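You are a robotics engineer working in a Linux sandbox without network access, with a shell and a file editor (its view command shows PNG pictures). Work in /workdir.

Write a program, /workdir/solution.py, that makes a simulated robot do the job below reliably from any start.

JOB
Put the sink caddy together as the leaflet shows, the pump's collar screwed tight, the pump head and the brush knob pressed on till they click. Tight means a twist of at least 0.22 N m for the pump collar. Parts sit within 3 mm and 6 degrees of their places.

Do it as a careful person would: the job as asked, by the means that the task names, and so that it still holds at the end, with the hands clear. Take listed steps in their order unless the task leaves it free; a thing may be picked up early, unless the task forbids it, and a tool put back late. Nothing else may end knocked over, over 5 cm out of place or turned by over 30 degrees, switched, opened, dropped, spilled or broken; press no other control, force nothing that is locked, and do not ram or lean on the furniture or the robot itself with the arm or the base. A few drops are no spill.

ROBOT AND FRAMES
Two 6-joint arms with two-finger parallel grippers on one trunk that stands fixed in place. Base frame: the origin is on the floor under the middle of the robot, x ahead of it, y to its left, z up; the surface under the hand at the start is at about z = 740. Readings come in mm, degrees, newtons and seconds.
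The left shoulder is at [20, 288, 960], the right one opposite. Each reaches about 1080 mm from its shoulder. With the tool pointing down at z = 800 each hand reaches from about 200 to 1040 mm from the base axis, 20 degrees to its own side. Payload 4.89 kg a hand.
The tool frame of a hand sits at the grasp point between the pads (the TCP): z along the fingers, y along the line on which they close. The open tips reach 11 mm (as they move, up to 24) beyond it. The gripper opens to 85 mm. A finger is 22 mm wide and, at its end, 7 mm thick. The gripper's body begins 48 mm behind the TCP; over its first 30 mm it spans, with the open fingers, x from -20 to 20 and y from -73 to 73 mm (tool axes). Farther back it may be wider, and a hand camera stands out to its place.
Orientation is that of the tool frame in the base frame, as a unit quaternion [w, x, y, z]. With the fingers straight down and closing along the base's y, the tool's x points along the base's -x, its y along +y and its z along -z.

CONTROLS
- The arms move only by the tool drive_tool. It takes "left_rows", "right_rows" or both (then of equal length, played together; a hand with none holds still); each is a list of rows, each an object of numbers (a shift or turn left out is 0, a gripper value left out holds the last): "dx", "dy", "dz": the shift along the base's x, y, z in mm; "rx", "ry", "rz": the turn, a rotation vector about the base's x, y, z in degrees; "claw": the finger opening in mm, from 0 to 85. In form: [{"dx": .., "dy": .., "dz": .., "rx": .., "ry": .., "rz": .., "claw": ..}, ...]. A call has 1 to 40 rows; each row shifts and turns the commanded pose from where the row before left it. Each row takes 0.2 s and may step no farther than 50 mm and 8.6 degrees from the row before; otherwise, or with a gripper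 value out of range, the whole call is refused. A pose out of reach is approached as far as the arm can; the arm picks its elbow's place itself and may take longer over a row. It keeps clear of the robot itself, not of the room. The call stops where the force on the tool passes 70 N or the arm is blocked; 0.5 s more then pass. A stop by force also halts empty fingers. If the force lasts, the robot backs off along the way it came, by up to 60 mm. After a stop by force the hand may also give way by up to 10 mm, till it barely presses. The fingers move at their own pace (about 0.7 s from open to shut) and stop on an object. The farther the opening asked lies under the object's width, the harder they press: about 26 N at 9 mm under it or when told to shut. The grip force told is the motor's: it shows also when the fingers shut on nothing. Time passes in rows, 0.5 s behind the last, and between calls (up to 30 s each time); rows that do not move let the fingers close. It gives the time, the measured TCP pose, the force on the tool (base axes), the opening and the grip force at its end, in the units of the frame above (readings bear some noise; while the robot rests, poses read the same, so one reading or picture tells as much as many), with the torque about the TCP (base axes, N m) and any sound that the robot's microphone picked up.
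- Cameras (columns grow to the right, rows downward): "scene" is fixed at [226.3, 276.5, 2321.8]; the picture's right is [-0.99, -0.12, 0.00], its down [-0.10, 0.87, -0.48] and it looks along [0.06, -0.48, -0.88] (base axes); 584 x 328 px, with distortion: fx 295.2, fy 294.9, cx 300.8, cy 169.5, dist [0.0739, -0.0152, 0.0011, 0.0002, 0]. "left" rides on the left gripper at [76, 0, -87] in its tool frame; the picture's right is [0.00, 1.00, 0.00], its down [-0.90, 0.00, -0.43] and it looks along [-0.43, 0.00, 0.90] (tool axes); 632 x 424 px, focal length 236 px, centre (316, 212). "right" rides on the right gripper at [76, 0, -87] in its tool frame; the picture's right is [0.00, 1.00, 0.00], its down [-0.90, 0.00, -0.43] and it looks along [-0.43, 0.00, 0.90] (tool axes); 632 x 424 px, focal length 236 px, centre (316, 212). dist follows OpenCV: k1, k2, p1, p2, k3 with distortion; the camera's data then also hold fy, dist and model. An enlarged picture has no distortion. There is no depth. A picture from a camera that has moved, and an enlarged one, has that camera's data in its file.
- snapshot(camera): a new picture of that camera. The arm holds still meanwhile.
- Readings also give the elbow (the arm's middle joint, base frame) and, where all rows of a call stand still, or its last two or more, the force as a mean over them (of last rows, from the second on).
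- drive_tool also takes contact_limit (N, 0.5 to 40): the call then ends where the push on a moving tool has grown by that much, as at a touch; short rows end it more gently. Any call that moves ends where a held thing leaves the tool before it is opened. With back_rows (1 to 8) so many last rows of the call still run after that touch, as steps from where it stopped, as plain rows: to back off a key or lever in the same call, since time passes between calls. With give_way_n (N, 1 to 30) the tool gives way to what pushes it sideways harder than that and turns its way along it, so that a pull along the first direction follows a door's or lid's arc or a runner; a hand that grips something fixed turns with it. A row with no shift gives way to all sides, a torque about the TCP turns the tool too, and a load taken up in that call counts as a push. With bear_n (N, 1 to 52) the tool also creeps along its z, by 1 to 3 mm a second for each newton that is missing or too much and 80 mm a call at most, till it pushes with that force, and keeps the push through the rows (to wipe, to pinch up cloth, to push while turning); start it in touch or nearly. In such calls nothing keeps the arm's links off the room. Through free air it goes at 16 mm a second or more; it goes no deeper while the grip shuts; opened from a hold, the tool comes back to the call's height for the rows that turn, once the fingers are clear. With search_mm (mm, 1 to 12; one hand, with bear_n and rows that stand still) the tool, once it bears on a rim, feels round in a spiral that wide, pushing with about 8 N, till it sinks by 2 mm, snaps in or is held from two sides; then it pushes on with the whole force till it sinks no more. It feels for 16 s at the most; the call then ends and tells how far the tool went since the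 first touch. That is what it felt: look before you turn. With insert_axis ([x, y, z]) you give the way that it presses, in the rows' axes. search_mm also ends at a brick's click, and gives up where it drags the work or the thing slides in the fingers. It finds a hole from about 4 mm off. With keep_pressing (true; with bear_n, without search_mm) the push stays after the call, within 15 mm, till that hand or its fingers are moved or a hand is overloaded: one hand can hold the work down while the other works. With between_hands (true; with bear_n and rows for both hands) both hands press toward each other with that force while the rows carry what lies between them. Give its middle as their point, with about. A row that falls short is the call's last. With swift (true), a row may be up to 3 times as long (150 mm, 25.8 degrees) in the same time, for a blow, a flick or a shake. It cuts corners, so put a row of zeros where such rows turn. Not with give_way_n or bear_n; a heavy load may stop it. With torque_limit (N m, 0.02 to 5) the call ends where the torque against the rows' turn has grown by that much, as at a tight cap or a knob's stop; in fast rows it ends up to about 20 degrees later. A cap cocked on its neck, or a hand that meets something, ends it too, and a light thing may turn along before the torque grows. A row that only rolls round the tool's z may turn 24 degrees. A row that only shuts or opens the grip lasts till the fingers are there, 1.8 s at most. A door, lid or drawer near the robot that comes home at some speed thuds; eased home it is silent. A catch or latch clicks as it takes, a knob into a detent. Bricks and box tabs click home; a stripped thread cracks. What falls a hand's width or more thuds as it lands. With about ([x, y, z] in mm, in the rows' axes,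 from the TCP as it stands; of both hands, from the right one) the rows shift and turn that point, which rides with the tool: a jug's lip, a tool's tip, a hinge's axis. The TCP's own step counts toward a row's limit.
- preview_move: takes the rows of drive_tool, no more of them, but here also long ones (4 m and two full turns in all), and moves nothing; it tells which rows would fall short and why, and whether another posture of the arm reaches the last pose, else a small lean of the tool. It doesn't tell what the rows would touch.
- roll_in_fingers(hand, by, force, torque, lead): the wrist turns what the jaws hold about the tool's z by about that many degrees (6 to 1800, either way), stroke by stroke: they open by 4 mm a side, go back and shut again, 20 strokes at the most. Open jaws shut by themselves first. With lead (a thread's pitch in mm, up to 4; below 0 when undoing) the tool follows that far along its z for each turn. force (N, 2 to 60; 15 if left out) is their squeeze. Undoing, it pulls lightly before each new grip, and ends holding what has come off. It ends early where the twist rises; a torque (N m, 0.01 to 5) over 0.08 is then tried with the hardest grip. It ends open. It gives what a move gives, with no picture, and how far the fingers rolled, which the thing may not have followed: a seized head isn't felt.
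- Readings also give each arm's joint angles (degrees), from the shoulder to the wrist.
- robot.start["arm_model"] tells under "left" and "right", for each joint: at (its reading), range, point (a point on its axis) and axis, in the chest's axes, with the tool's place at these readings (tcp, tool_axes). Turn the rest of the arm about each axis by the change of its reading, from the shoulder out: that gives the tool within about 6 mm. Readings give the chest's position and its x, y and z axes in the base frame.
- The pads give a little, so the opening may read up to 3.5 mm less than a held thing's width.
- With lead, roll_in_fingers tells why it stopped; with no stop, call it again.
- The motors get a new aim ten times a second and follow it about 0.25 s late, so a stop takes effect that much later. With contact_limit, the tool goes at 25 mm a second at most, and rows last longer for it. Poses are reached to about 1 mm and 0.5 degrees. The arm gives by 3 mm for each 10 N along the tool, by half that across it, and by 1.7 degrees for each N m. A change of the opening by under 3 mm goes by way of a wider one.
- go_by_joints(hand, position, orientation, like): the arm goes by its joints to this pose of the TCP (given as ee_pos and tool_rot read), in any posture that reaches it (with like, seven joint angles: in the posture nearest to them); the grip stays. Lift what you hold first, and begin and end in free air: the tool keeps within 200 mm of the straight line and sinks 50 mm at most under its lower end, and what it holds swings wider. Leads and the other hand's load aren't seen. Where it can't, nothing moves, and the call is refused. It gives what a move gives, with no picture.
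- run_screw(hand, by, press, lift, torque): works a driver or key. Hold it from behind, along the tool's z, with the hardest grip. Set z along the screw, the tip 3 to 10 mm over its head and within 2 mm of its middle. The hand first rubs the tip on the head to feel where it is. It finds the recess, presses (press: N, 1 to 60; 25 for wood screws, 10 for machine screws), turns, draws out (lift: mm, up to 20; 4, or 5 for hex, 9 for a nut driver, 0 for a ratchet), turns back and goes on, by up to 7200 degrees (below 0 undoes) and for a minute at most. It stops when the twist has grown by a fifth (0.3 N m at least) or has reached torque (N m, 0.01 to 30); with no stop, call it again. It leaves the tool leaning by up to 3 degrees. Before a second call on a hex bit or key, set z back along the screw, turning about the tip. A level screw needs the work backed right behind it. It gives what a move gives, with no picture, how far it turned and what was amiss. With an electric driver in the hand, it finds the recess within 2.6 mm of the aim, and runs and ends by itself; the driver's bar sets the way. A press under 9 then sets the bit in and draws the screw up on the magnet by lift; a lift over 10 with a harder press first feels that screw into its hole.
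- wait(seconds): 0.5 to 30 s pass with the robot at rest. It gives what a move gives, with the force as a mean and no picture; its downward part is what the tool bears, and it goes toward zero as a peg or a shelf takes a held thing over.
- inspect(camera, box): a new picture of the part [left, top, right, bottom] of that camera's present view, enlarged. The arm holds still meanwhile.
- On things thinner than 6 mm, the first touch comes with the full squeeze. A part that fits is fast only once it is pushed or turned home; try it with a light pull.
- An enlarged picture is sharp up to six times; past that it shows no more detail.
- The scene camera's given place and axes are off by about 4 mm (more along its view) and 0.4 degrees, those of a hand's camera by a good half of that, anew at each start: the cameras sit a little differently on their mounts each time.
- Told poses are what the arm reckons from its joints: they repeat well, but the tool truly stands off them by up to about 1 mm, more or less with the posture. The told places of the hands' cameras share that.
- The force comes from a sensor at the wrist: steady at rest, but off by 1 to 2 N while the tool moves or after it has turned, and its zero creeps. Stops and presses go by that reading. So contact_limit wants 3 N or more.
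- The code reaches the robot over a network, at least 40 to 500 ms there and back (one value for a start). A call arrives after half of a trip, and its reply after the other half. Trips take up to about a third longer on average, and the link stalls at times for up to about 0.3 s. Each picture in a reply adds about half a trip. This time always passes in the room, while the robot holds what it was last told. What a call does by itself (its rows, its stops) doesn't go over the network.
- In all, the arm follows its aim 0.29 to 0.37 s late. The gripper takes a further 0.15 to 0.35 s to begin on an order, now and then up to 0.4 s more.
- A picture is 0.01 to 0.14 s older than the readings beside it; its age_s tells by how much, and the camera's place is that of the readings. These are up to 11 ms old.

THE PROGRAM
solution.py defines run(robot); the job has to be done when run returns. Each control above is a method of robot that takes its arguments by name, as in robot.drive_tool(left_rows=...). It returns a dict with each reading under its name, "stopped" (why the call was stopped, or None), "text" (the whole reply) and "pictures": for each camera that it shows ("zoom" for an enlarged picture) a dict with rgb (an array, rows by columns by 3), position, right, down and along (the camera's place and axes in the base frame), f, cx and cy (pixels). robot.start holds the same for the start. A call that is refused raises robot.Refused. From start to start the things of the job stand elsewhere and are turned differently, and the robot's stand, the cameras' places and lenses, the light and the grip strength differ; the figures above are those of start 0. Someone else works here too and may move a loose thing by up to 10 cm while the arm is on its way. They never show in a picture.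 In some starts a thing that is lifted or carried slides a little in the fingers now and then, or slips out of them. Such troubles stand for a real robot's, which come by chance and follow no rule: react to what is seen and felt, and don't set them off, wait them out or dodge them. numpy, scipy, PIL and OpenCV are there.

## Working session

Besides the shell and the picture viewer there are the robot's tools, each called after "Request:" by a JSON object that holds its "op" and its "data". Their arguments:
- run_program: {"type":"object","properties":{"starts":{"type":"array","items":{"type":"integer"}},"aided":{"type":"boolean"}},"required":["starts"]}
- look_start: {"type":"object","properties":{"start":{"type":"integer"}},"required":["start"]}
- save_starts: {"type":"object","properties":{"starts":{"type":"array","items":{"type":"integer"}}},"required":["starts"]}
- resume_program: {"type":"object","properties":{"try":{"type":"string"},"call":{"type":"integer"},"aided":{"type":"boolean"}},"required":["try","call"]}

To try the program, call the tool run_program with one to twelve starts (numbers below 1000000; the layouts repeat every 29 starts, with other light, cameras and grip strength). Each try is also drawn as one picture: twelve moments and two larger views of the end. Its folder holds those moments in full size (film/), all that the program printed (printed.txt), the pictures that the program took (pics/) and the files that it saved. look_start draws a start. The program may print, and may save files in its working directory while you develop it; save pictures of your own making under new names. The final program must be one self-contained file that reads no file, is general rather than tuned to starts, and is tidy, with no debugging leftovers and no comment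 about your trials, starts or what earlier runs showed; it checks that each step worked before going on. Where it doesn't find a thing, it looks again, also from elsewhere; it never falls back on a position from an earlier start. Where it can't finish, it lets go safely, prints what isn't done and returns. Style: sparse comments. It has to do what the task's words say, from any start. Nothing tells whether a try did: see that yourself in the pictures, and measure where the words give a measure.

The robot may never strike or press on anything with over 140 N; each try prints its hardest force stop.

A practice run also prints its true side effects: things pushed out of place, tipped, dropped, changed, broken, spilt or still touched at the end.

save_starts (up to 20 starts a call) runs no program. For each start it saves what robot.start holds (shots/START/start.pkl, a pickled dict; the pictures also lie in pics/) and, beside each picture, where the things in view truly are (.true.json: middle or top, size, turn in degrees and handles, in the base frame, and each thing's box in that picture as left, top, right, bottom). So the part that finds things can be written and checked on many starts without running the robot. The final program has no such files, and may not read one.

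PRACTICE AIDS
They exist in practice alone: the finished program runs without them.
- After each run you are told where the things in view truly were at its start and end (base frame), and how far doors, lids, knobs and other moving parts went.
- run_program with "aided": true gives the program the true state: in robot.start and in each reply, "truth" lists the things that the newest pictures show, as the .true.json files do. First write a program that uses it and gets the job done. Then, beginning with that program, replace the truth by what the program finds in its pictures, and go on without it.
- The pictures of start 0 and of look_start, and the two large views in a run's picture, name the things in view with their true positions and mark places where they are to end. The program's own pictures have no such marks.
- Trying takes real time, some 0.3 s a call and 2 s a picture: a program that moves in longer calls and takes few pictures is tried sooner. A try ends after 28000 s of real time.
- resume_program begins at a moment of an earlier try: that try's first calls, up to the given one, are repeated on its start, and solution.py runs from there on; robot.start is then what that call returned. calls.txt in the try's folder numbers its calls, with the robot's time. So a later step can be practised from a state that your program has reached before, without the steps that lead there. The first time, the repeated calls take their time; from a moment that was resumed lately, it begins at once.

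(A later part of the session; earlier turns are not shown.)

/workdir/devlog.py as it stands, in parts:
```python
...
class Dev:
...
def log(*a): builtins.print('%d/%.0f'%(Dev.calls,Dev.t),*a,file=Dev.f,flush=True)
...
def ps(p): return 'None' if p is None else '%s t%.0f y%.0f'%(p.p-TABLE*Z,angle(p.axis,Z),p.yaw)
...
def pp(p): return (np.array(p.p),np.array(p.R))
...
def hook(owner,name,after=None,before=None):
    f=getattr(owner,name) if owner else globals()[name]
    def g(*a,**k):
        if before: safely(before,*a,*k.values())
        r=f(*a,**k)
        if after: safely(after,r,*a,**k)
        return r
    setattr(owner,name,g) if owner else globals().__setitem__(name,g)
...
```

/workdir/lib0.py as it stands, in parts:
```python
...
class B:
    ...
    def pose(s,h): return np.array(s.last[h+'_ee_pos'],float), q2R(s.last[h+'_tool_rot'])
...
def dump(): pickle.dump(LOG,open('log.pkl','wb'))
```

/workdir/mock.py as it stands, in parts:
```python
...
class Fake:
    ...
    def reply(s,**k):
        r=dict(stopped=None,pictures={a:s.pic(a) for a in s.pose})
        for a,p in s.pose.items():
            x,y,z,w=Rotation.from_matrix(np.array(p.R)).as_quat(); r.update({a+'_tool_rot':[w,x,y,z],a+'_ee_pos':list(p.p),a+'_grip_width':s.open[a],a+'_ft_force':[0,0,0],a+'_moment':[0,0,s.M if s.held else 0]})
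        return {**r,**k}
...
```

Request:
{"op": "run_program", "data": {"starts": [356,357,358,359,360,361,362,363,364,365]}}

```text
start 356: the program ran to its end; ended at 1186 s after 455 calls; force stops 0; side effects: none; picture: runs/053_start356/film.png
truly, at the start (base frame, mm): sink caddy middle [817.0, -85.0, 756.0], turned -10.0 degrees; drain grid middle [723.0, -365.0, 756.0], turned -33.0 degrees; sponge fin middle [805.0, 143.0, 799.0], turned -92.0 degrees; brush cup middle [629.0, -128.0, 758.0], turned -87.0 degrees; brush head middle [746.0, -250.0, 769.0], turned 156.0 degrees; soap bottle middle [750.0, 325.0, 794.0], turned -127.0 degrees; neck seal middle [832.0, 61.0, 744.0], turned 109.0 degrees; pump barrel middle [867.0, 187.0, 772.0], turned 150.0 degrees; pump spring middle [631.0, 27.0, 757.0], turned -83.0 degrees; pump piston middle [910.0, 77.0, 765.0], turned -11.0 degrees; brush knob middle [680.0, 31.0, 763.0], turned 73.0 degrees; pump collar middle [629.0, 128.0, 754.0], turned -37.0 degrees; pump head middle [664.0, -255.0, 751.0], turned -104.0 degrees; parts rack middle [844.0, 166.0, 770.0], turned -92.0 degrees
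truly, at the end (base frame, mm): sink caddy middle [817.0, -85.0, 756.0], turned -10.0 degrees; drain grid middle [889.0, -98.0, 767.0], turned -10.0 degrees; sponge fin middle [889.0, -98.0, 791.0], turned -9.0 degrees; brush cup middle [806.0, -84.0, 769.0], turned -146.0 degrees; brush head middle [805.0, -84.0, 784.0], turned 111.0 degrees; soap bottle middle [735.0, -71.0, 805.0], turned -102.0 degrees; neck seal middle [735.0, -71.0, 863.0], turned 106.0 degrees; pump barrel middle [735.0, -71.0, 819.0], turned 51.0 degrees; pump spring middle [734.0, -71.0, 839.0], turned -87.0 degrees; pump piston middle [735.0, -71.0, 881.0], turned -33.0 degrees; brush knob middle [805.0, -84.0, 824.0], turned -2.0 degrees; pump collar middle [735.0, -71.0, 859.0], turned -86.0 degrees; pump head middle [732.0, -84.0, 906.0], turned -10.0 degrees; cracked seal middle [700.0, 420.0, 745.0], turned -90.0 degrees; new seal middle [700.0, 510.0, 745.0], turned -90.0 degrees
done

start 357: the program ran to its end; ended at 1661 s after 623 calls; force stops 0; side effects: none; picture: runs/053_start357/film.png
truly, at the start (base frame, mm): sink caddy middle [780.0, -140.0, 756.0], turned -90.0 degrees; drain grid middle [661.0, -337.0, 756.0], turned 154.0 degrees; sponge fin middle [889.0, 43.0, 799.0], turned -55.0 degrees; brush cup middle [881.0, -356.0, 758.0], turned 32.0 degrees; brush head middle [963.0, -224.0, 769.0], turned -100.0 degrees; soap bottle middle [651.0, -114.0, 794.0], turned -105.0 degrees; neck seal middle [682.0, -26.0, 744.0], turned 16.0 degrees; pump barrel middle [945.0, 82.0, 814.0], turned -55.0 degrees; pump spring middle [711.0, -36.0, 746.0], turned -109.0 degrees; pump piston middle [735.0, 17.0, 765.0], turned -109.0 degrees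; brush knob middle [763.0, -338.0, 763.0], turned -44.0 degrees; pump collar middle [634.0, 52.0, 754.0], turned -22.0 degrees; pump head middle [895.0, -125.0, 751.0], turned 38.0 degrees; cracked seal middle [700.0, 370.0, 745.0], turned -90.0 degrees
truly, at the end (base frame, mm): sink caddy middle [780.0, -140.0, 756.0], turned -90.0 degrees; drain grid middle [780.0, -213.0, 767.0], turned 90.0 degrees; sponge fin middle [780.0, -214.0, 791.0], turned -90.0 degrees; brush cup middle [781.0, -129.0, 769.0], turned 93.0 degrees; brush head middle [780.0, -130.0, 784.0], turned -57.0 degrees; soap bottle middle [780.0, -57.0, 805.0], turned -92.0 degrees; neck seal middle [780.0, -57.0, 863.0], turned 28.0 degrees; pump barrel middle [780.0, -57.0, 819.0], turned -74.0 degrees; pump spring middle [780.0, -57.0, 839.0], turned 157.0 degrees; pump piston middle [780.0, -57.0, 881.0], turned -177.0 degrees; brush knob middle [780.0, -130.0, 824.0], turned 15.0 degrees; pump collar middle [780.0, -57.0, 859.0], turned -64.0 degrees; pump head middle [766.0, -57.0, 906.0], turned -90.0 degrees; new seal middle [700.0, 460.0, 745.0], turned -90.0 degrees; cracked seal middle [700.0, 370.0, 745.0], turned -90.0 degrees
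cup: the cup has moved
cup: no way to grasp the cup
done

start 358: the program ran to its end; ended at 1237 s after 526 calls; force stops 0; side effects: none; picture: runs/053_start358/film.png
truly, at the start (base frame, mm): sink caddy middle [750.0, -83.0, 756.0], turned -96.0 degrees; drain grid middle [691.0, -320.0, 756.0], turned -86.0 degrees; sponge fin middle [787.0, 167.0, 799.0], turned -126.0 degrees; brush cup middle [815.0, -305.0, 758.0], turned -62.0 degrees; brush head middle [896.0, -215.0, 769.0], turned -127.0 degrees; neck seal middle [623.0, -214.0, 744.0], turned 3.0 degrees; pump barrel middle [830.0, 110.0, 772.0], turned 46.0 degrees; pump spring middle [658.0, -78.0, 757.0], turned 116.0 degrees; pump piston middle [840.0, 295.0, 765.0], turned -38.0 degrees; brush knob middle [631.0, -16.0, 763.0], turned 8.0 degrees; pump collar middle [983.0, 127.0, 754.0], turned 118.0 degrees; pump head middle [674.0, 165.0, 751.0], turned -121.0 degrees; cracked seal middle [700.0, 420.0, 745.0], turned -90.0 degrees; new seal middle [700.0, 510.0, 745.0], turned -90.0 degrees; parts rack middle [832.0, 165.0, 770.0], turned -126.0 degrees; scrap tray middle [860.0, 450.0, 752.0], turned -90.0 degrees
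truly, at the end (base frame, mm): sink caddy middle [750.0, -82.0, 756.0], turned -96.0 degrees; drain grid middle [742.0, -154.0, 767.0], turned -96.0 degrees; sponge fin middle [741.0, -155.0, 791.0], turned -96.0 degrees; brush cup middle [752.0, -70.0, 769.0], turned -16.0 degrees; brush head middle [751.0, -71.0, 784.0], turned -79.0 degrees; soap bottle middle [759.0, 0.0, 805.0], turned 83.0 degrees; neck seal middle [759.0, 0.0, 863.0], turned 30.0 degrees; pump barrel middle [759.0, 0.0, 819.0], turned 84.0 degrees; pump spring middle [759.0, 1.0, 839.0], turned 114.0 degrees; pump piston middle [758.0, 0.0, 881.0], turned -58.0 degrees; brush knob middle [751.0, -71.0, 824.0], turned 23.0 degrees; pump collar middle [759.0, 0.0, 859.0], turned 76.0 degrees; pump head middle [745.0, 2.0, 907.0], turned -96.0 degrees; cracked seal middle [700.0, 420.0, 745.0], turned -90.0 degrees; new seal middle [700.0, 510.0, 745.0], turned -90.0 degrees
done

start 359: the program ran to its end; ended at 733 s after 276 calls; force stops 0; side effects: none; picture: runs/053_start359/film.png
truly, at the start (base frame, mm): sink caddy middle [813.0, -79.0, 756.0], turned -102.0 degrees; drain grid middle [642.0, -184.0, 756.0], turned 85.0 degrees; sponge fin middle [857.0, 94.0, 799.0], turned -90.0 degrees; brush cup middle [797.0, -266.0, 758.0], turned -23.0 degrees; brush head middle [967.0, -177.0, 769.0], turned 174.0 degrees; soap bottle middle [954.0, -67.0, 794.0], turned -30.0 degrees; neck seal middle [676.0, 128.0, 744.0], turned -4.0 degrees; pump barrel middle [925.0, 94.0, 814.0], turned -90.0 degrees; pump spring middle [815.0, 186.0, 757.0], turned -118.0 degrees; pump piston middle [637.0, 122.0, 746.0], turned 99.0 degrees; brush knob middle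 [660.0, -29.0, 763.0], turned -138.0 degrees; pump collar middle [631.0, 187.0, 754.0], turned -130.0 degrees; pump head middle [703.0, 78.0, 751.0], turned -90.0 degrees
truly, at the end (base frame, mm): sink caddy middle [813.0, -79.0, 756.0], turned -102.0 degrees; drain grid middle [642.0, -184.0, 756.0], turned 85.0 degrees; sponge fin middle [857.0, 94.0, 799.0], turned -90.0 degrees; brush cup middle [797.0, -266.0, 758.0], turned -23.0 degrees; brush head middle [967.0, -177.0, 769.0], turned 174.0 degrees; soap bottle middle [728.0, 280.0, 794.0], turned -31.0 degrees; neck seal middle [676.0, 128.0, 744.0], turned -4.0 degrees; pump barrel middle [925.0, 94.0, 814.0], turned -90.0 degrees; pump spring middle [815.0, 186.0, 757.0], turned -118.0 degrees; pump piston middle [637.0, 122.0, 746.0], turned 99.0 degrees; brush knob middle [660.0, -29.0, 763.0], turned -138.0 degrees; pump collar middle [631.0, 187.0, 754.0], turned -130.0 degrees; pump head middle [703.0, 78.0, 751.0], turned -90.0 degrees; cracked seal middle [700.0, 420.0, 745.0], turned -90.0 degrees; new seal middle [700.0, 510.0, 745.0], turned -90.0 degrees
not done: bottle, seal, barrel, spring, piston, collar, head, cup, brush, knob, grid, fin

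start 360: the program ran to its end; ended at 1196 s after 498 calls; force stops 0; side effects: none; picture: runs/053_start360/film.png
truly, at the start (base frame, mm): sink caddy middle [612.0, 170.0, 756.0], turned 105.0 degrees; drain grid middle [542.0, 9.0, 756.0], turned 119.0 degrees; sponge fin middle [813.0, 227.0, 799.0], turned -139.0 degrees; brush cup middle [570.0, -175.0, 758.0], turned 148.0 degrees; brush head middle [425.0, 35.0, 769.0], turned -20.0 degrees; soap bottle middle [788.0, 87.0, 794.0], turned 179.0 degrees; neck seal middle [812.0, 329.0, 744.0], turned 94.0 degrees; pump barrel middle [887.0, 188.0, 772.0], turned -164.0 degrees; pump spring middle [712.0, 6.0, 757.0], turned -107.0 degrees; pump piston middle [774.0, 293.0, 765.0], turned -95.0 degrees; brush knob middle [461.0, -63.0, 763.0], turned -171.0 degrees; pump collar middle [901.0, 318.0, 754.0], turned -120.0 degrees; pump head middle [1022.0, 130.0, 751.0], turned -124.0 degrees; leaflet middle [870.0, -105.0, 873.0], turned -139.0 degrees
truly, at the end (base frame, mm): sink caddy middle [611.0, 170.0, 756.0], turned 105.0 degrees; drain grid middle [592.0, 241.0, 767.0], turned 105.0 degrees; sponge fin middle [592.0, 240.0, 791.0], turned -75.0 degrees; brush cup middle [615.0, 159.0, 769.0], turned 147.0 degrees; brush head middle [614.0, 159.0, 784.0], turned -95.0 degrees; soap bottle middle [632.0, 90.0, 805.0], turned -167.0 degrees; neck seal middle [632.0, 91.0, 863.0], turned 76.0 degrees; pump barrel middle [632.0, 91.0, 819.0], turned -89.0 degrees; pump spring middle [632.0, 92.0, 839.0], turned -102.0 degrees; pump piston middle [633.0, 91.0, 881.0], turned -94.0 degrees; brush knob middle [614.0, 159.0, 824.0], turned -156.0 degrees; pump collar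 middle [632.0, 90.0, 859.0], turned 137.0 degrees; pump head middle [647.0, 94.0, 906.0], turned 105.0 degrees
done

start 361: the program ran to its end; ended at 1357 s after 551 calls; force stops 0; side effects: none; picture: runs/053_start361/film.png
truly, at the start (base frame, mm): sink caddy middle [799.0, -138.0, 756.0], turned -90.0 degrees; drain grid middle [866.0, -360.0, 756.0], turned 117.0 degrees; sponge fin middle [839.0, 71.0, 799.0], turned -85.0 degrees; brush cup middle [922.0, -145.0, 758.0], turned 31.0 degrees; brush head middle [720.0, -313.0, 769.0], turned 20.0 degrees; soap bottle middle [726.0, 251.0, 794.0], turned 23.0 degrees; neck seal middle [758.0, 53.0, 744.0], turned 46.0 degrees; pump barrel middle [952.0, 181.0, 749.0], turned 84.0 degrees; pump spring middle [675.0, 39.0, 757.0], turned -59.0 degrees; pump piston middle [657.0, -73.0, 765.0], turned -129.0 degrees; brush knob middle [635.0, -235.0, 763.0], turned 2.0 degrees; pump collar middle [669.0, -162.0, 754.0], turned -95.0 degrees; pump head middle [684.0, 149.0, 751.0], turned 5.0 degrees; cracked seal middle [700.0, 370.0, 745.0], turned -90.0 degrees
truly, at the end (base frame, mm): sink caddy middle [799.0, -138.0, 756.0], turned -90.0 degrees; drain grid middle [799.0, -211.0, 767.0], turned 90.0 degrees; sponge fin middle [799.0, -212.0, 791.0], turned -90.0 degrees; brush cup middle [800.0, -126.0, 769.0], turned 75.0 degrees; brush head middle [800.0, -126.0, 784.0], turned 65.0 degrees; soap bottle middle [799.0, -55.0, 805.0], turned -2.0 degrees; neck seal middle [799.0, -54.0, 863.0], turned 56.0 degrees; pump barrel middle [799.0, -55.0, 819.0], turned -166.0 degrees; pump spring middle [799.0, -55.0, 839.0], turned -75.0 degrees; pump piston middle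 [799.0, -55.0, 881.0], turned -134.0 degrees; brush knob middle [800.0, -126.0, 824.0], turned 62.0 degrees; pump collar middle [799.0, -55.0, 859.0], turned -91.0 degrees; pump head middle [785.0, -55.0, 906.0], turned -90.0 degrees; new seal middle [700.0, 460.0, 745.0], turned -90.0 degrees; cracked seal middle [700.0, 370.0, 745.0], turned -90.0 degrees
seal: the fingers missed the seal
done

start 362: the program ran to its end; ended at 1710 s after 633 calls; force stops 0; side effects: none; picture: runs/053_start362/film.png
truly, at the start (base frame, mm): sink caddy middle [739.0, 44.0, 756.0], turned 84.0 degrees; drain grid middle [697.0, -155.0, 756.0], turned -50.0 degrees; sponge fin middle [741.0, 275.0, 799.0], turned -76.0 degrees; brush cup middle [877.0, -213.0, 758.0], turned -150.0 degrees; brush head middle [848.0, -59.0, 769.0], turned -92.0 degrees; soap bottle middle [784.0, 458.0, 794.0], turned -48.0 degrees; neck seal middle [626.0, 186.0, 744.0], turned 105.0 degrees; pump barrel middle [807.0, 292.0, 814.0], turned -76.0 degrees; pump spring middle [874.0, 299.0, 757.0], turned 6.0 degrees; pump piston middle [661.0, 51.0, 765.0], turned 128.0 degrees; brush knob middle [841.0, 29.0, 763.0], turned 163.0 degrees; pump collar middle [924.0, 90.0, 754.0], turned 159.0 degrees; pump head middle [646.0, 405.0, 751.0], turned 3.0 degrees; parts rack middle [772.0, 309.0, 770.0], turned -76.0 degrees; cracked seal middle [700.0, 570.0, 745.0], turned -90.0 degrees
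truly, at the end (base frame, mm): sink caddy middle [739.0, 44.0, 756.0], turned 84.0 degrees; drain grid middle [697.0, -155.0, 756.0], turned -50.0 degrees; sponge fin middle [741.0, 275.0, 799.0], turned -76.0 degrees; brush cup middle [877.0, -213.0, 758.0], turned -150.0 degrees; brush head middle [848.0, -59.0, 769.0], turned -92.0 degrees; soap bottle middle [731.0, -39.0, 805.0], turned -96.0 degrees; neck seal middle [731.0, -39.0, 863.0], turned 88.0 degrees; pump barrel middle [731.0, -39.0, 819.0], turned -116.0 degrees; pump spring middle [730.0, -39.0, 839.0], turned -34.0 degrees; pump piston middle [733.0, -39.0, 881.0], turned 105.0 degrees; brush knob middle [841.0, 29.0, 763.0], turned 163.0 degrees; pump collar middle [731.0, -39.0, 859.0], turned -170.0 degrees; pump head middle [749.0, -40.0, 905.0], turned 85.0 degrees
not done: head, cup, brush, knob, grid, fin

start 363: the program ran to its end; ended at 1358 s after 618 calls; force stops 0; side effects: none; picture: runs/053_start363/film.png
truly, at the start (base frame, mm): sink caddy middle [848.0, -70.0, 756.0], turned 171.0 degrees; drain grid middle [832.0, -195.0, 756.0], turned -90.0 degrees; sponge fin middle [860.0, 146.0, 799.0], turned -86.0 degrees; brush cup middle [700.0, -327.0, 758.0], turned -97.0 degrees; brush head middle [651.0, -156.0, 769.0], turned 136.0 degrees; soap bottle middle [665.0, -31.0, 794.0], turned 46.0 degrees; neck seal middle [879.0, 288.0, 744.0], turned -14.0 degrees; pump barrel middle [928.0, 150.0, 814.0], turned -86.0 degrees; pump spring middle [743.0, 344.0, 757.0], turned -5.0 degrees; pump piston middle [700.0, 104.0, 765.0], turned -147.0 degrees; brush knob middle [861.0, -318.0, 763.0], turned 132.0 degrees; pump collar middle [784.0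, 54.0, 754.0], turned -31.0 degrees; pump head middle [687.0, 161.0, 751.0], turned 115.0 degrees; cracked seal middle [700.0, 470.0, 745.0], turned -90.0 degrees; scrap tray middle [860.0, 500.0, 752.0], turned -90.0 degrees; new seal middle [700.0, 560.0, 745.0], turned -90.0 degrees
truly, at the end (base frame, mm): sink caddy middle [848.0, -70.0, 756.0], turned 171.0 degrees; drain grid middle [775.0, -58.0, 767.0], turned -9.0 degrees; sponge fin middle [774.0, -58.0, 791.0], turned 171.0 degrees; brush cup middle [860.0, -72.0, 769.0], turned -108.0 degrees; brush head middle [860.0, -71.0, 784.0], turned 155.0 degrees; soap bottle middle [929.0, -84.0, 805.0], turned -11.0 degrees; neck seal middle [929.0, -84.0, 863.0], turned -48.0 degrees; pump spring middle [930.0, -83.0, 839.0], turned -62.0 degrees; pump piston middle [929.0, -84.0, 881.0], turned -174.0 degrees; brush knob middle [860.0, -71.0, 824.0], turned -168.0 degrees; pump collar middle [929.0, -84.0, 859.0], turned -42.0 degrees; pump head middle [931.0, -70.0, 906.0], turned 170.0 degrees; cracked seal middle [700.0, 470.0, 745.0], turned -90.0 degrees
done

start 364: the program ran to its end; ended at 1335 s after 579 calls; force stops 0; side effects: none; picture: runs/053_start364/film.png
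truly, at the start (base frame, mm): sink caddy middle [867.0, -254.0, 756.0], turned -69.0 degrees; drain grid middle [731.0, -256.0, 756.0], turned 85.0 degrees; sponge fin middle [808.0, -38.0, 799.0], turned -84.0 degrees; brush cup middle [685.0, -117.0, 758.0], turned 24.0 degrees; brush head middle [846.0, -438.0, 769.0], turned -22.0 degrees; soap bottle middle [673.0, 120.0, 794.0], turned -113.0 degrees; neck seal middle [947.0, -13.0, 744.0], turned 121.0 degrees; pump barrel middle [875.0, -32.0, 814.0], turned -84.0 degrees; pump spring middle [628.0, 17.0, 757.0], turned 145.0 degrees; pump piston middle [904.0, -99.0, 765.0], turned 74.0 degrees; brush knob middle [916.0, -507.0, 763.0], turned 51.0 degrees; pump collar middle [735.0, -19.0, 754.0], turned -165.0 degrees; pump head middle [810.0, 160.0, 751.0], turned -154.0 degrees; cracked seal middle [700.0, 270.0, 745.0], turned -90.0 degrees; new seal middle [700.0, 360.0, 745.0], turned -90.0 degrees
truly, at the end (base frame, mm): sink caddy middle [867.0, -254.0, 756.0], turned -69.0 degrees; drain grid middle [893.0, -323.0, 767.0], turned 111.0 degrees; sponge fin middle [892.0, -323.0, 791.0], turned -69.0 degrees; brush cup middle [863.0, -243.0, 769.0], turned 86.0 degrees; brush head middle [862.0, -243.0, 784.0], turned 63.0 degrees; soap bottle middle [837.0, -177.0, 805.0], turned -160.0 degrees; neck seal middle [837.0, -177.0, 863.0], turned 159.0 degrees; pump barrel middle [836.0, -177.0, 819.0], turned -91.0 degrees; pump spring middle [836.0, -176.0, 839.0], turned 99.0 degrees; brush knob middle [862.0, -243.0, 824.0], turned 142.0 degrees; pump collar middle [837.0, -177.0, 859.0], turned -171.0 degrees; pump head middle [824.0, -181.0, 907.0], turned -69.0 degrees; new seal middle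 [700.0, 360.0, 745.0], turned -90.0 degrees
collar: the collar slipped
done

start 365: the program ran to its end; ended at 1341 s after 622 calls; force stops 0; side effects: none; picture: runs/053_start365/film.png
truly, at the start (base frame, mm): sink caddy middle [811.0, 22.0, 756.0], turned -179.0 degrees; drain grid middle [699.0, -232.0, 756.0], turned -163.0 degrees; sponge fin middle [751.0, 186.0, 799.0], turned -106.0 degrees; brush cup middle [942.0, -167.0, 758.0], turned -5.0 degrees; brush head middle [829.0, -139.0, 769.0], turned 154.0 degrees; soap bottle middle [767.0, 319.0, 794.0], turned 17.0 degrees; pump barrel middle [816.0, 167.0, 814.0], turned -106.0 degrees; pump spring middle [660.0, -21.0, 757.0], turned -33.0 degrees; pump piston middle [658.0, 54.0, 765.0], turned 49.0 degrees; brush knob middle [915.0, -263.0, 763.0], turned -45.0 degrees; pump collar middle [652.0, 131.0, 754.0], turned 110.0 degrees; pump head middle [715.0, -101.0, 751.0], turned 26.0 degrees; cracked seal middle [700.0, 470.0, 745.0], turned -90.0 degrees; parts rack middle [794.0, 199.0, 770.0], turned -106.0 degrees; new seal middle [700.0, 560.0, 745.0], turned -90.0 degrees; scrap tray middle [860.0, 500.0, 752.0], turned -90.0 degrees
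truly, at the end (base frame, mm): sink caddy middle [811.0, 22.0, 756.0], turned -179.0 degrees; drain grid middle [739.0, 20.0, 767.0], turned 0.0 degrees; sponge fin middle [739.0, 21.0, 791.0], turned -180.0 degrees; brush cup middle [823.0, 22.0, 769.0], turned -4.0 degrees; brush head middle [822.0, 21.0, 784.0], turned -175.0 degrees; soap bottle middle [894.0, 23.0, 805.0], turned 0.0 degrees; pump barrel middle [894.0, 23.0, 819.0], turned -129.0 degrees; pump spring middle [893.0, 22.0, 839.0], turned -39.0 degrees; pump piston middle [894.0, 23.0, 881.0], turned 15.0 degrees; brush knob middle [822.0, 21.0, 824.0], turned 1.0 degrees; pump collar middle [894.0, 23.0, 859.0], turned 81.0 degrees; pump head middle [894.0, 36.0, 906.0], turned -179.0 degrees; cracked seal middle [700.0, 470.0, 745.0], turned -90.0 degrees
collar: the collar has moved
done
```

View /workdir/runs/053_start359/film.png

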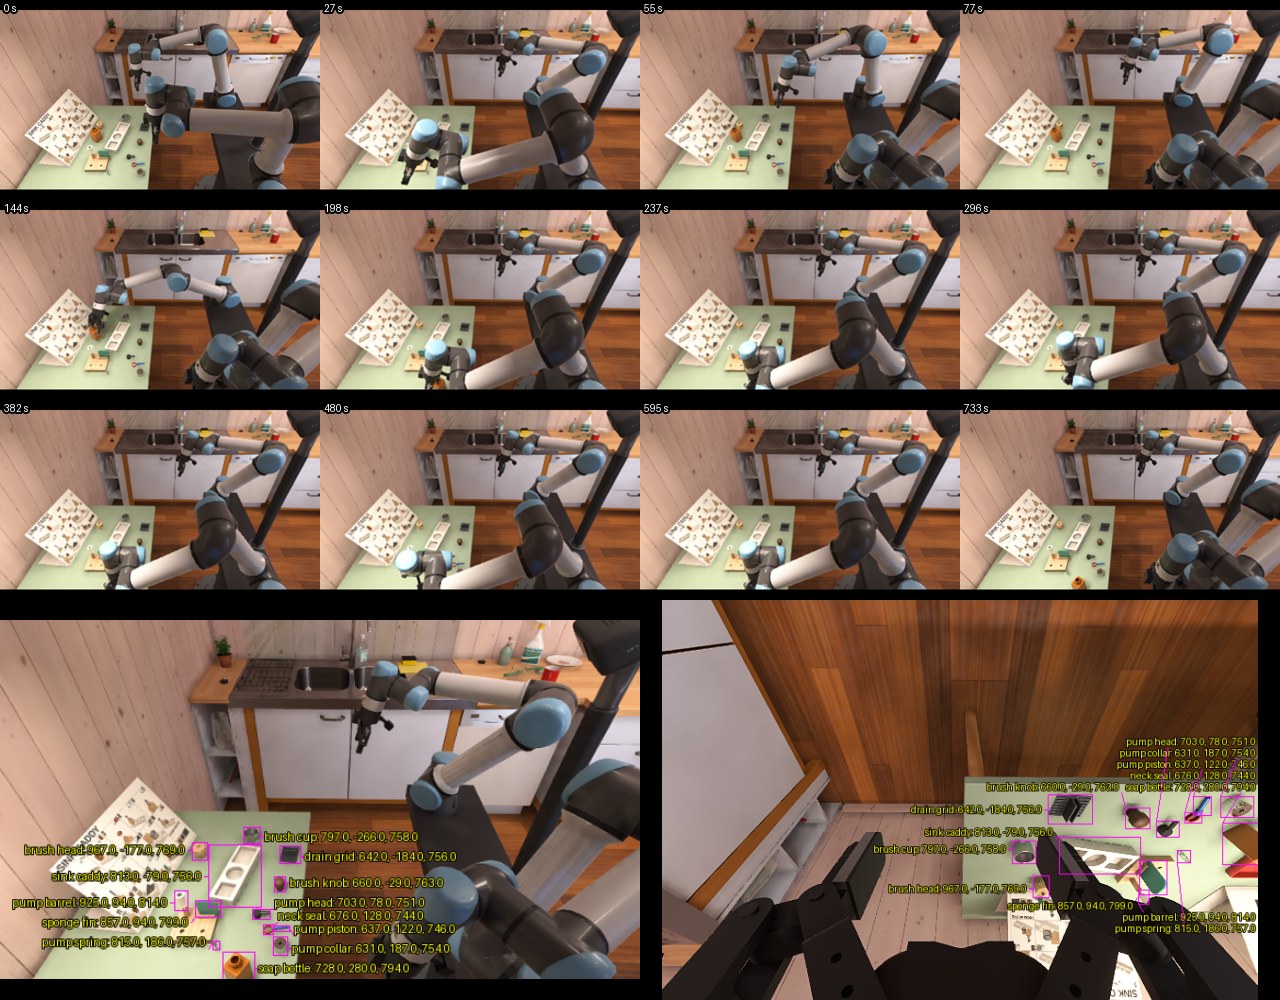

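```bash
cd /workdir; ls runs/053_start359/pics | grep -c png; ls runs/053_start359/pics | head -12; cat runs/053_start359/pics/005_*.json; echo; ls runs/053_start362/pics | grep png | tail -50 | tr '\n' ' '; cat mont.py; python - <<'E'
import cv2,glob,numpy as np
F=sorted(glob.glob('runs/053_start362/pics/*.png'))[-66:]
F=F[:18]+F[-6:]
ims=[]
for f in F:
    im=cv2.resize(cv2.imread(f)[::-1,::-1],(316,212),interpolation=cv2.INTER_AREA); cv2.putText(im,f.split('/')[-1][:3],(4,20),0,.6,(0,255,255),2); ims.append(im)
cv2.imwrite('o.png',np.vstack([np.hstack(ims[k:k+6]) for k in range(0,24,6)]))
E
```

```text
86
000_left.json
000_left.png
000_right.json
000_right.png
000_scene.json
000_scene.png
004_zoom.json
004_zoom.png
005_zoom.json
005_zoom.png
006_zoom.json
006_zoom.png
{"position": [393.7, 130.4, 1108.9], "right": [-0.0005, 1.0, -0.0055], "down": [0.7605, 0.0039, 0.6493], "along": [0.6494, -0.0038, -0.7605], "f": 842.2, "cx": 664.2, "cy": -22.9, "age_s": 0.106}
466_zoom.png 470_zoom.png 472_zoom.png 478_zoom.png 480_zoom.png 483_zoom.png 496_zoom.png 498_zoom.png 503_zoom.png 505_zoom.png 510_zoom.png 512_zoom.png 515_zoom.png 529_zoom.png 531_zoom.png 535_zoom.png 537_zoom.png 543_zoom.png 545_zoom.png 548_zoom.png 560_zoom.png 562_zoom.png 566_zoom.png 568_zoom.png 574_zoom.png 576_zoom.png 579_zoom.png 592_zoom.png 594_zoom.png 599_zoom.png 601_zoom.png 606_zoom.png 608_zoom.png 611_zoom.png 624_zoom.png 626_zoom.png 631_zoom.png 633_zoom.png 638_zoom.png 640_zoom.png 643_zoom.png 656_zoom.png 659_zoom.png 663_zoom.png 665_zoom.png 670_zoom.png 672_zoom.png 675_zoom.png 689_zoom.png 691_zoom.png import sys,cv2,numpy as np
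def mont(files,out,cols=2,scale=1.0):
    ims=[cv2.imread(f) if isinstance(f,str) else f for f in files]
    ims=[cv2.resize(i,None,fx=scale,fy=scale,interpolation=cv2.INTER_CUBIC if scale>1 else cv2.INTER_AREA) for i in ims]
    h=max(i.shape[0] for i in ims);w=max(i.shape[1] for i in ims)
    rows=(len(ims)+cols-1)//cols
    M=np.zeros((rows*h,cols*w,3),np.uint8)
    for k,i in enumerate(ims):
        r,c=divmod(k,cols);M[r*h:r*h+i.shape[0],c*w:c*w+i.shape[1]]=i
        if isinstance(files[k],str): cv2.putText(M,files[k][-40:],(c*w+3,r*h+12),0,0.4,(0,255,255),1)
    cv2.imwrite(out,M)
if __name__=='__main__':
    mont(sys.argv[4:],sys.argv[1],int(sys.argv[2]),float(sys.argv[3]))
```

View /workdir/o.png

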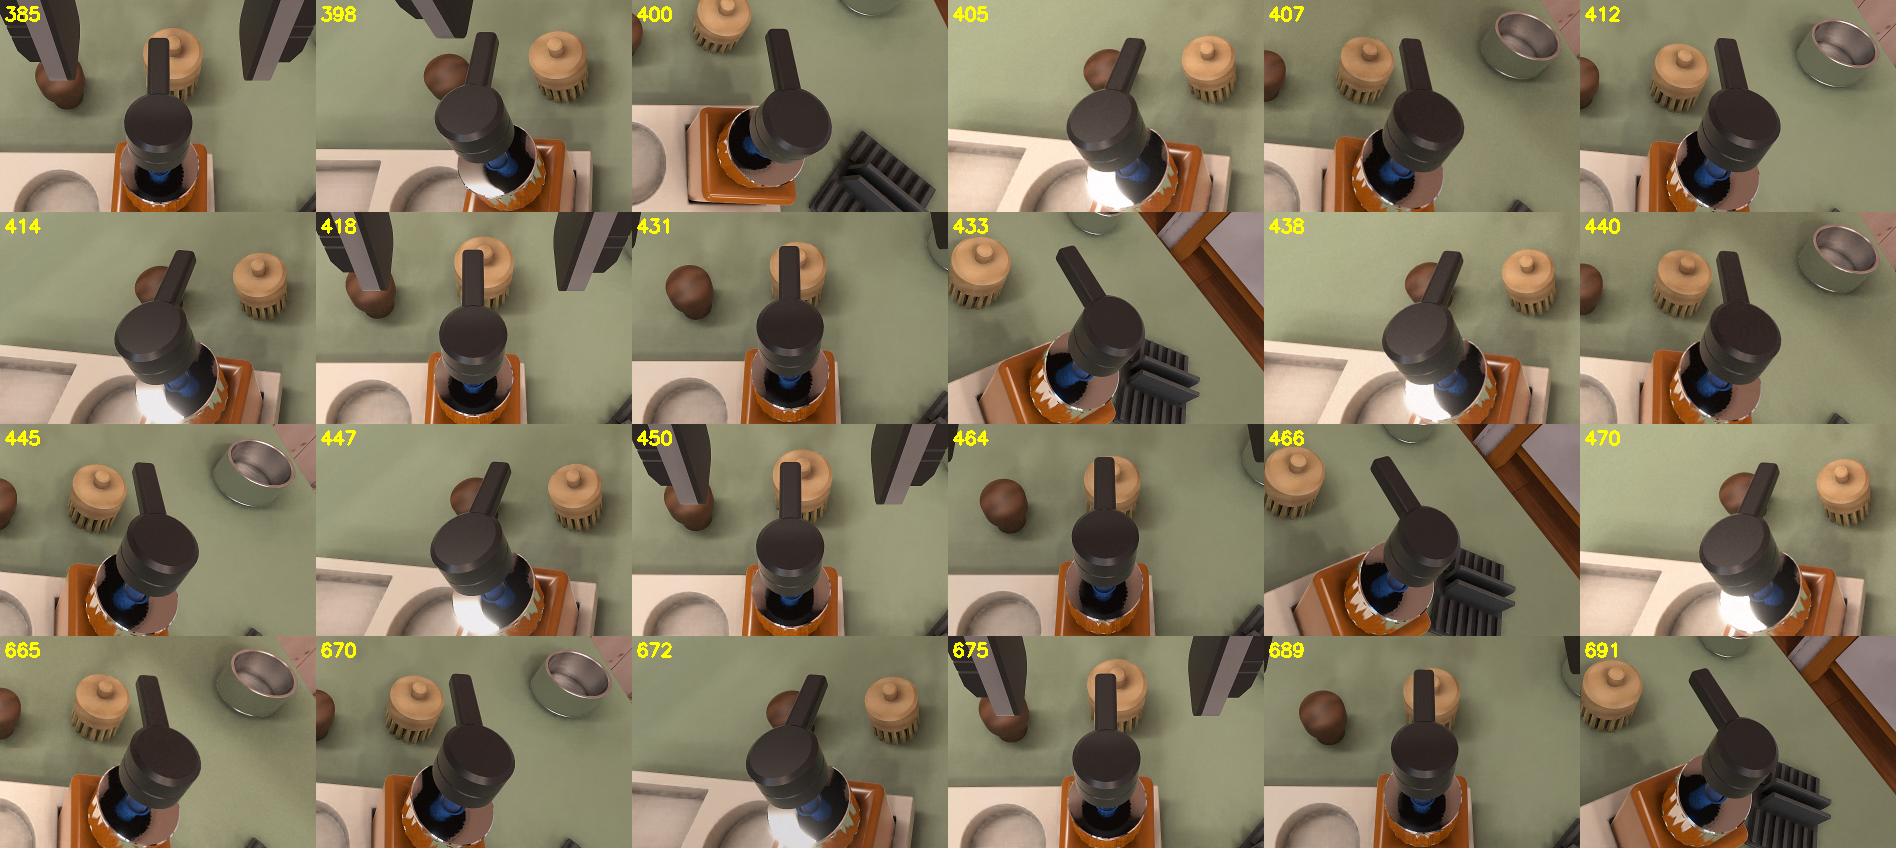

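```bash
cd /workdir && cat > xlog.py <<'E'

TRIES=3
def _pt(r,scene,arms,name,seat,pickers):
    log(' plan',name,'%.1f'%r[0],len(r)>1 and r[2].pose is seat)
    if name=='bottle' and not hasattr(Dev,'saved'):
        Dev.saved=1; pickle.dump(dict(poses={n:pp(p) for n,p in scene.poses.items()},inland=scene.inland,field=scene.field,seat=pp(seat)),open('scene.pkl','wb'))
hook(None,'plan_transfer',_pt)
def _rd(r,a,reply):
    if a.holding=='head': log('    at',a.pose.p,'axis',100*a.pose.axis,'F',np.array(reply[a.side+'_ft_force']),'M',100*a.moment,'held',ps(a.pose@a.in_hand))
hook(Arm,'read',_rd)
E
cat build.sh; ./build.sh xlog.py; tail -12 solution.py
```

```text
#!/bin/sh
cd /workdir; if [ "$1" = final ]; then cat src/*.py > solution.py; else cat src/*.py devlog.py $1 > solution.py; fi; python -m py_compile solution.py
        import traceback; log('CRASH',traceback.format_exc()[-900:]); raise
    finally: log('END real %.0f cpu %.0f MB %.0f views %d'%(time.time()-Dev.t0,time.process_time(),resource.getrusage(0).ru_maxrss/1024,Dev.n))

TRIES=3
def _pt(r,scene,arms,name,seat,pickers):
    log(' plan',name,'%.1f'%r[0],len(r)>1 and r[2].pose is seat)
    if name=='bottle' and not hasattr(Dev,'saved'):
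        Dev.saved=1; pickle.dump(dict(poses={n:pp(p) for n,p in scene.poses.items()},inland=scene.inland,field=scene.field,seat=pp(seat)),open('scene.pkl','wb'))
hook(None,'plan_transfer',_pt)
def _rd(r,a,reply):
    if a.holding=='head': log('    at',a.pose.p,'axis',100*a.pose.axis,'F',np.array(reply[a.side+'_ft_force']),'M',100*a.moment,'held',ps(a.pose@a.in_hand))
hook(Arm,'read',_rd)
```

Request:
{"op": "run_program", "data": {"starts": [359,362], "aided": true}}

```text
start 359: the program ran to its end; ended at 302 s after 110 calls; force stops 0; side effects: none; picture: runs/054_start359/film.png
truly, at the start (base frame, mm): sink caddy middle [813.0, -79.0, 756.0], turned -102.0 degrees; drain grid middle [642.0, -184.0, 756.0], turned 85.0 degrees; sponge fin middle [857.0, 94.0, 799.0], turned -90.0 degrees; brush cup middle [797.0, -266.0, 758.0], turned -23.0 degrees; brush head middle [967.0, -177.0, 769.0], turned 174.0 degrees; soap bottle middle [954.0, -67.0, 794.0], turned -30.0 degrees; neck seal middle [676.0, 128.0, 744.0], turned -4.0 degrees; pump barrel middle [925.0, 94.0, 814.0], turned -90.0 degrees; pump spring middle [815.0, 186.0, 757.0], turned -118.0 degrees; pump piston middle [637.0, 122.0, 746.0], turned 99.0 degrees; brush knob middle [660.0, -29.0, 763.0], turned -138.0 degrees; pump collar middle [631.0, 187.0, 754.0], turned -130.0 degrees; pump head middle [703.0, 78.0, 751.0], turned -90.0 degrees
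truly, at the end (base frame, mm): sink caddy middle [813.0, -79.0, 756.0], turned -102.0 degrees; drain grid middle [642.0, -184.0, 756.0], turned 85.0 degrees; sponge fin middle [857.0, 94.0, 799.0], turned -90.0 degrees; brush cup middle [797.0, -266.0, 758.0], turned -23.0 degrees; brush head middle [967.0, -177.0, 769.0], turned 174.0 degrees; soap bottle middle [728.0, 279.0, 794.0], turned -30.0 degrees; neck seal middle [676.0, 128.0, 744.0], turned -4.0 degrees; pump barrel middle [925.0, 94.0, 814.0], turned -90.0 degrees; pump spring middle [815.0, 186.0, 757.0], turned -118.0 degrees; pump piston middle [637.0, 122.0, 746.0], turned 99.0 degrees; brush knob middle [660.0, -29.0, 763.0], turned -138.0 degrees; pump collar middle [631.0, 187.0, 754.0], turned -130.0 degrees; pump head middle [703.0, 78.0, 751.0], turned -90.0 degrees; cracked seal middle [700.0, 420.0, 745.0], turned -90.0 degrees; new seal middle [700.0, 510.0, 745.0], turned -90.0 degrees

start 362: the program ran to its end; ended at 1666 s after 644 calls; force stops 0; side effects: none; picture: runs/054_start362/film.png
truly, at the start (base frame, mm): sink caddy middle [739.0, 44.0, 756.0], turned 84.0 degrees; drain grid middle [697.0, -155.0, 756.0], turned -50.0 degrees; sponge fin middle [741.0, 275.0, 799.0], turned -76.0 degrees; brush cup middle [877.0, -213.0, 758.0], turned -150.0 degrees; brush head middle [848.0, -59.0, 769.0], turned -92.0 degrees; soap bottle middle [784.0, 458.0, 794.0], turned -48.0 degrees; neck seal middle [626.0, 186.0, 744.0], turned 105.0 degrees; pump barrel middle [807.0, 292.0, 814.0], turned -76.0 degrees; pump spring middle [874.0, 299.0, 757.0], turned 6.0 degrees; pump piston middle [661.0, 51.0, 765.0], turned 128.0 degrees; brush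 knob middle [841.0, 29.0, 763.0], turned 163.0 degrees; pump collar middle [924.0, 90.0, 754.0], turned 159.0 degrees; pump head middle [646.0, 405.0, 751.0], turned 3.0 degrees; parts rack middle [772.0, 309.0, 770.0], turned -76.0 degrees; cracked seal middle [700.0, 570.0, 745.0], turned -90.0 degrees
truly, at the end (base frame, mm): sink caddy middle [739.0, 44.0, 756.0], turned 84.0 degrees; drain grid middle [746.0, 117.0, 767.0], turned -96.0 degrees; sponge fin middle [745.0, 117.0, 791.0], turned -96.0 degrees; brush cup middle [739.0, 32.0, 769.0], turned 155.0 degrees; brush head middle [737.0, 32.0, 784.0], turned -90.0 degrees; soap bottle middle [731.0, -39.0, 805.0], turned -97.0 degrees; neck seal middle [731.0, -39.0, 863.0], turned 91.0 degrees; pump barrel middle [732.0, -39.0, 819.0], turned -112.0 degrees; pump spring middle [733.0, -40.0, 839.0], turned -3.0 degrees; pump piston middle [732.0, -39.0, 881.0], turned 109.0 degrees; brush knob middle [737.0, 32.0, 824.0], turned 118.0 degrees; pump collar middle [731.0, -39.0, 859.0], turned -175.0 degrees; pump head middle [745.0, -40.0, 907.0], turned 86.0 degrees
```

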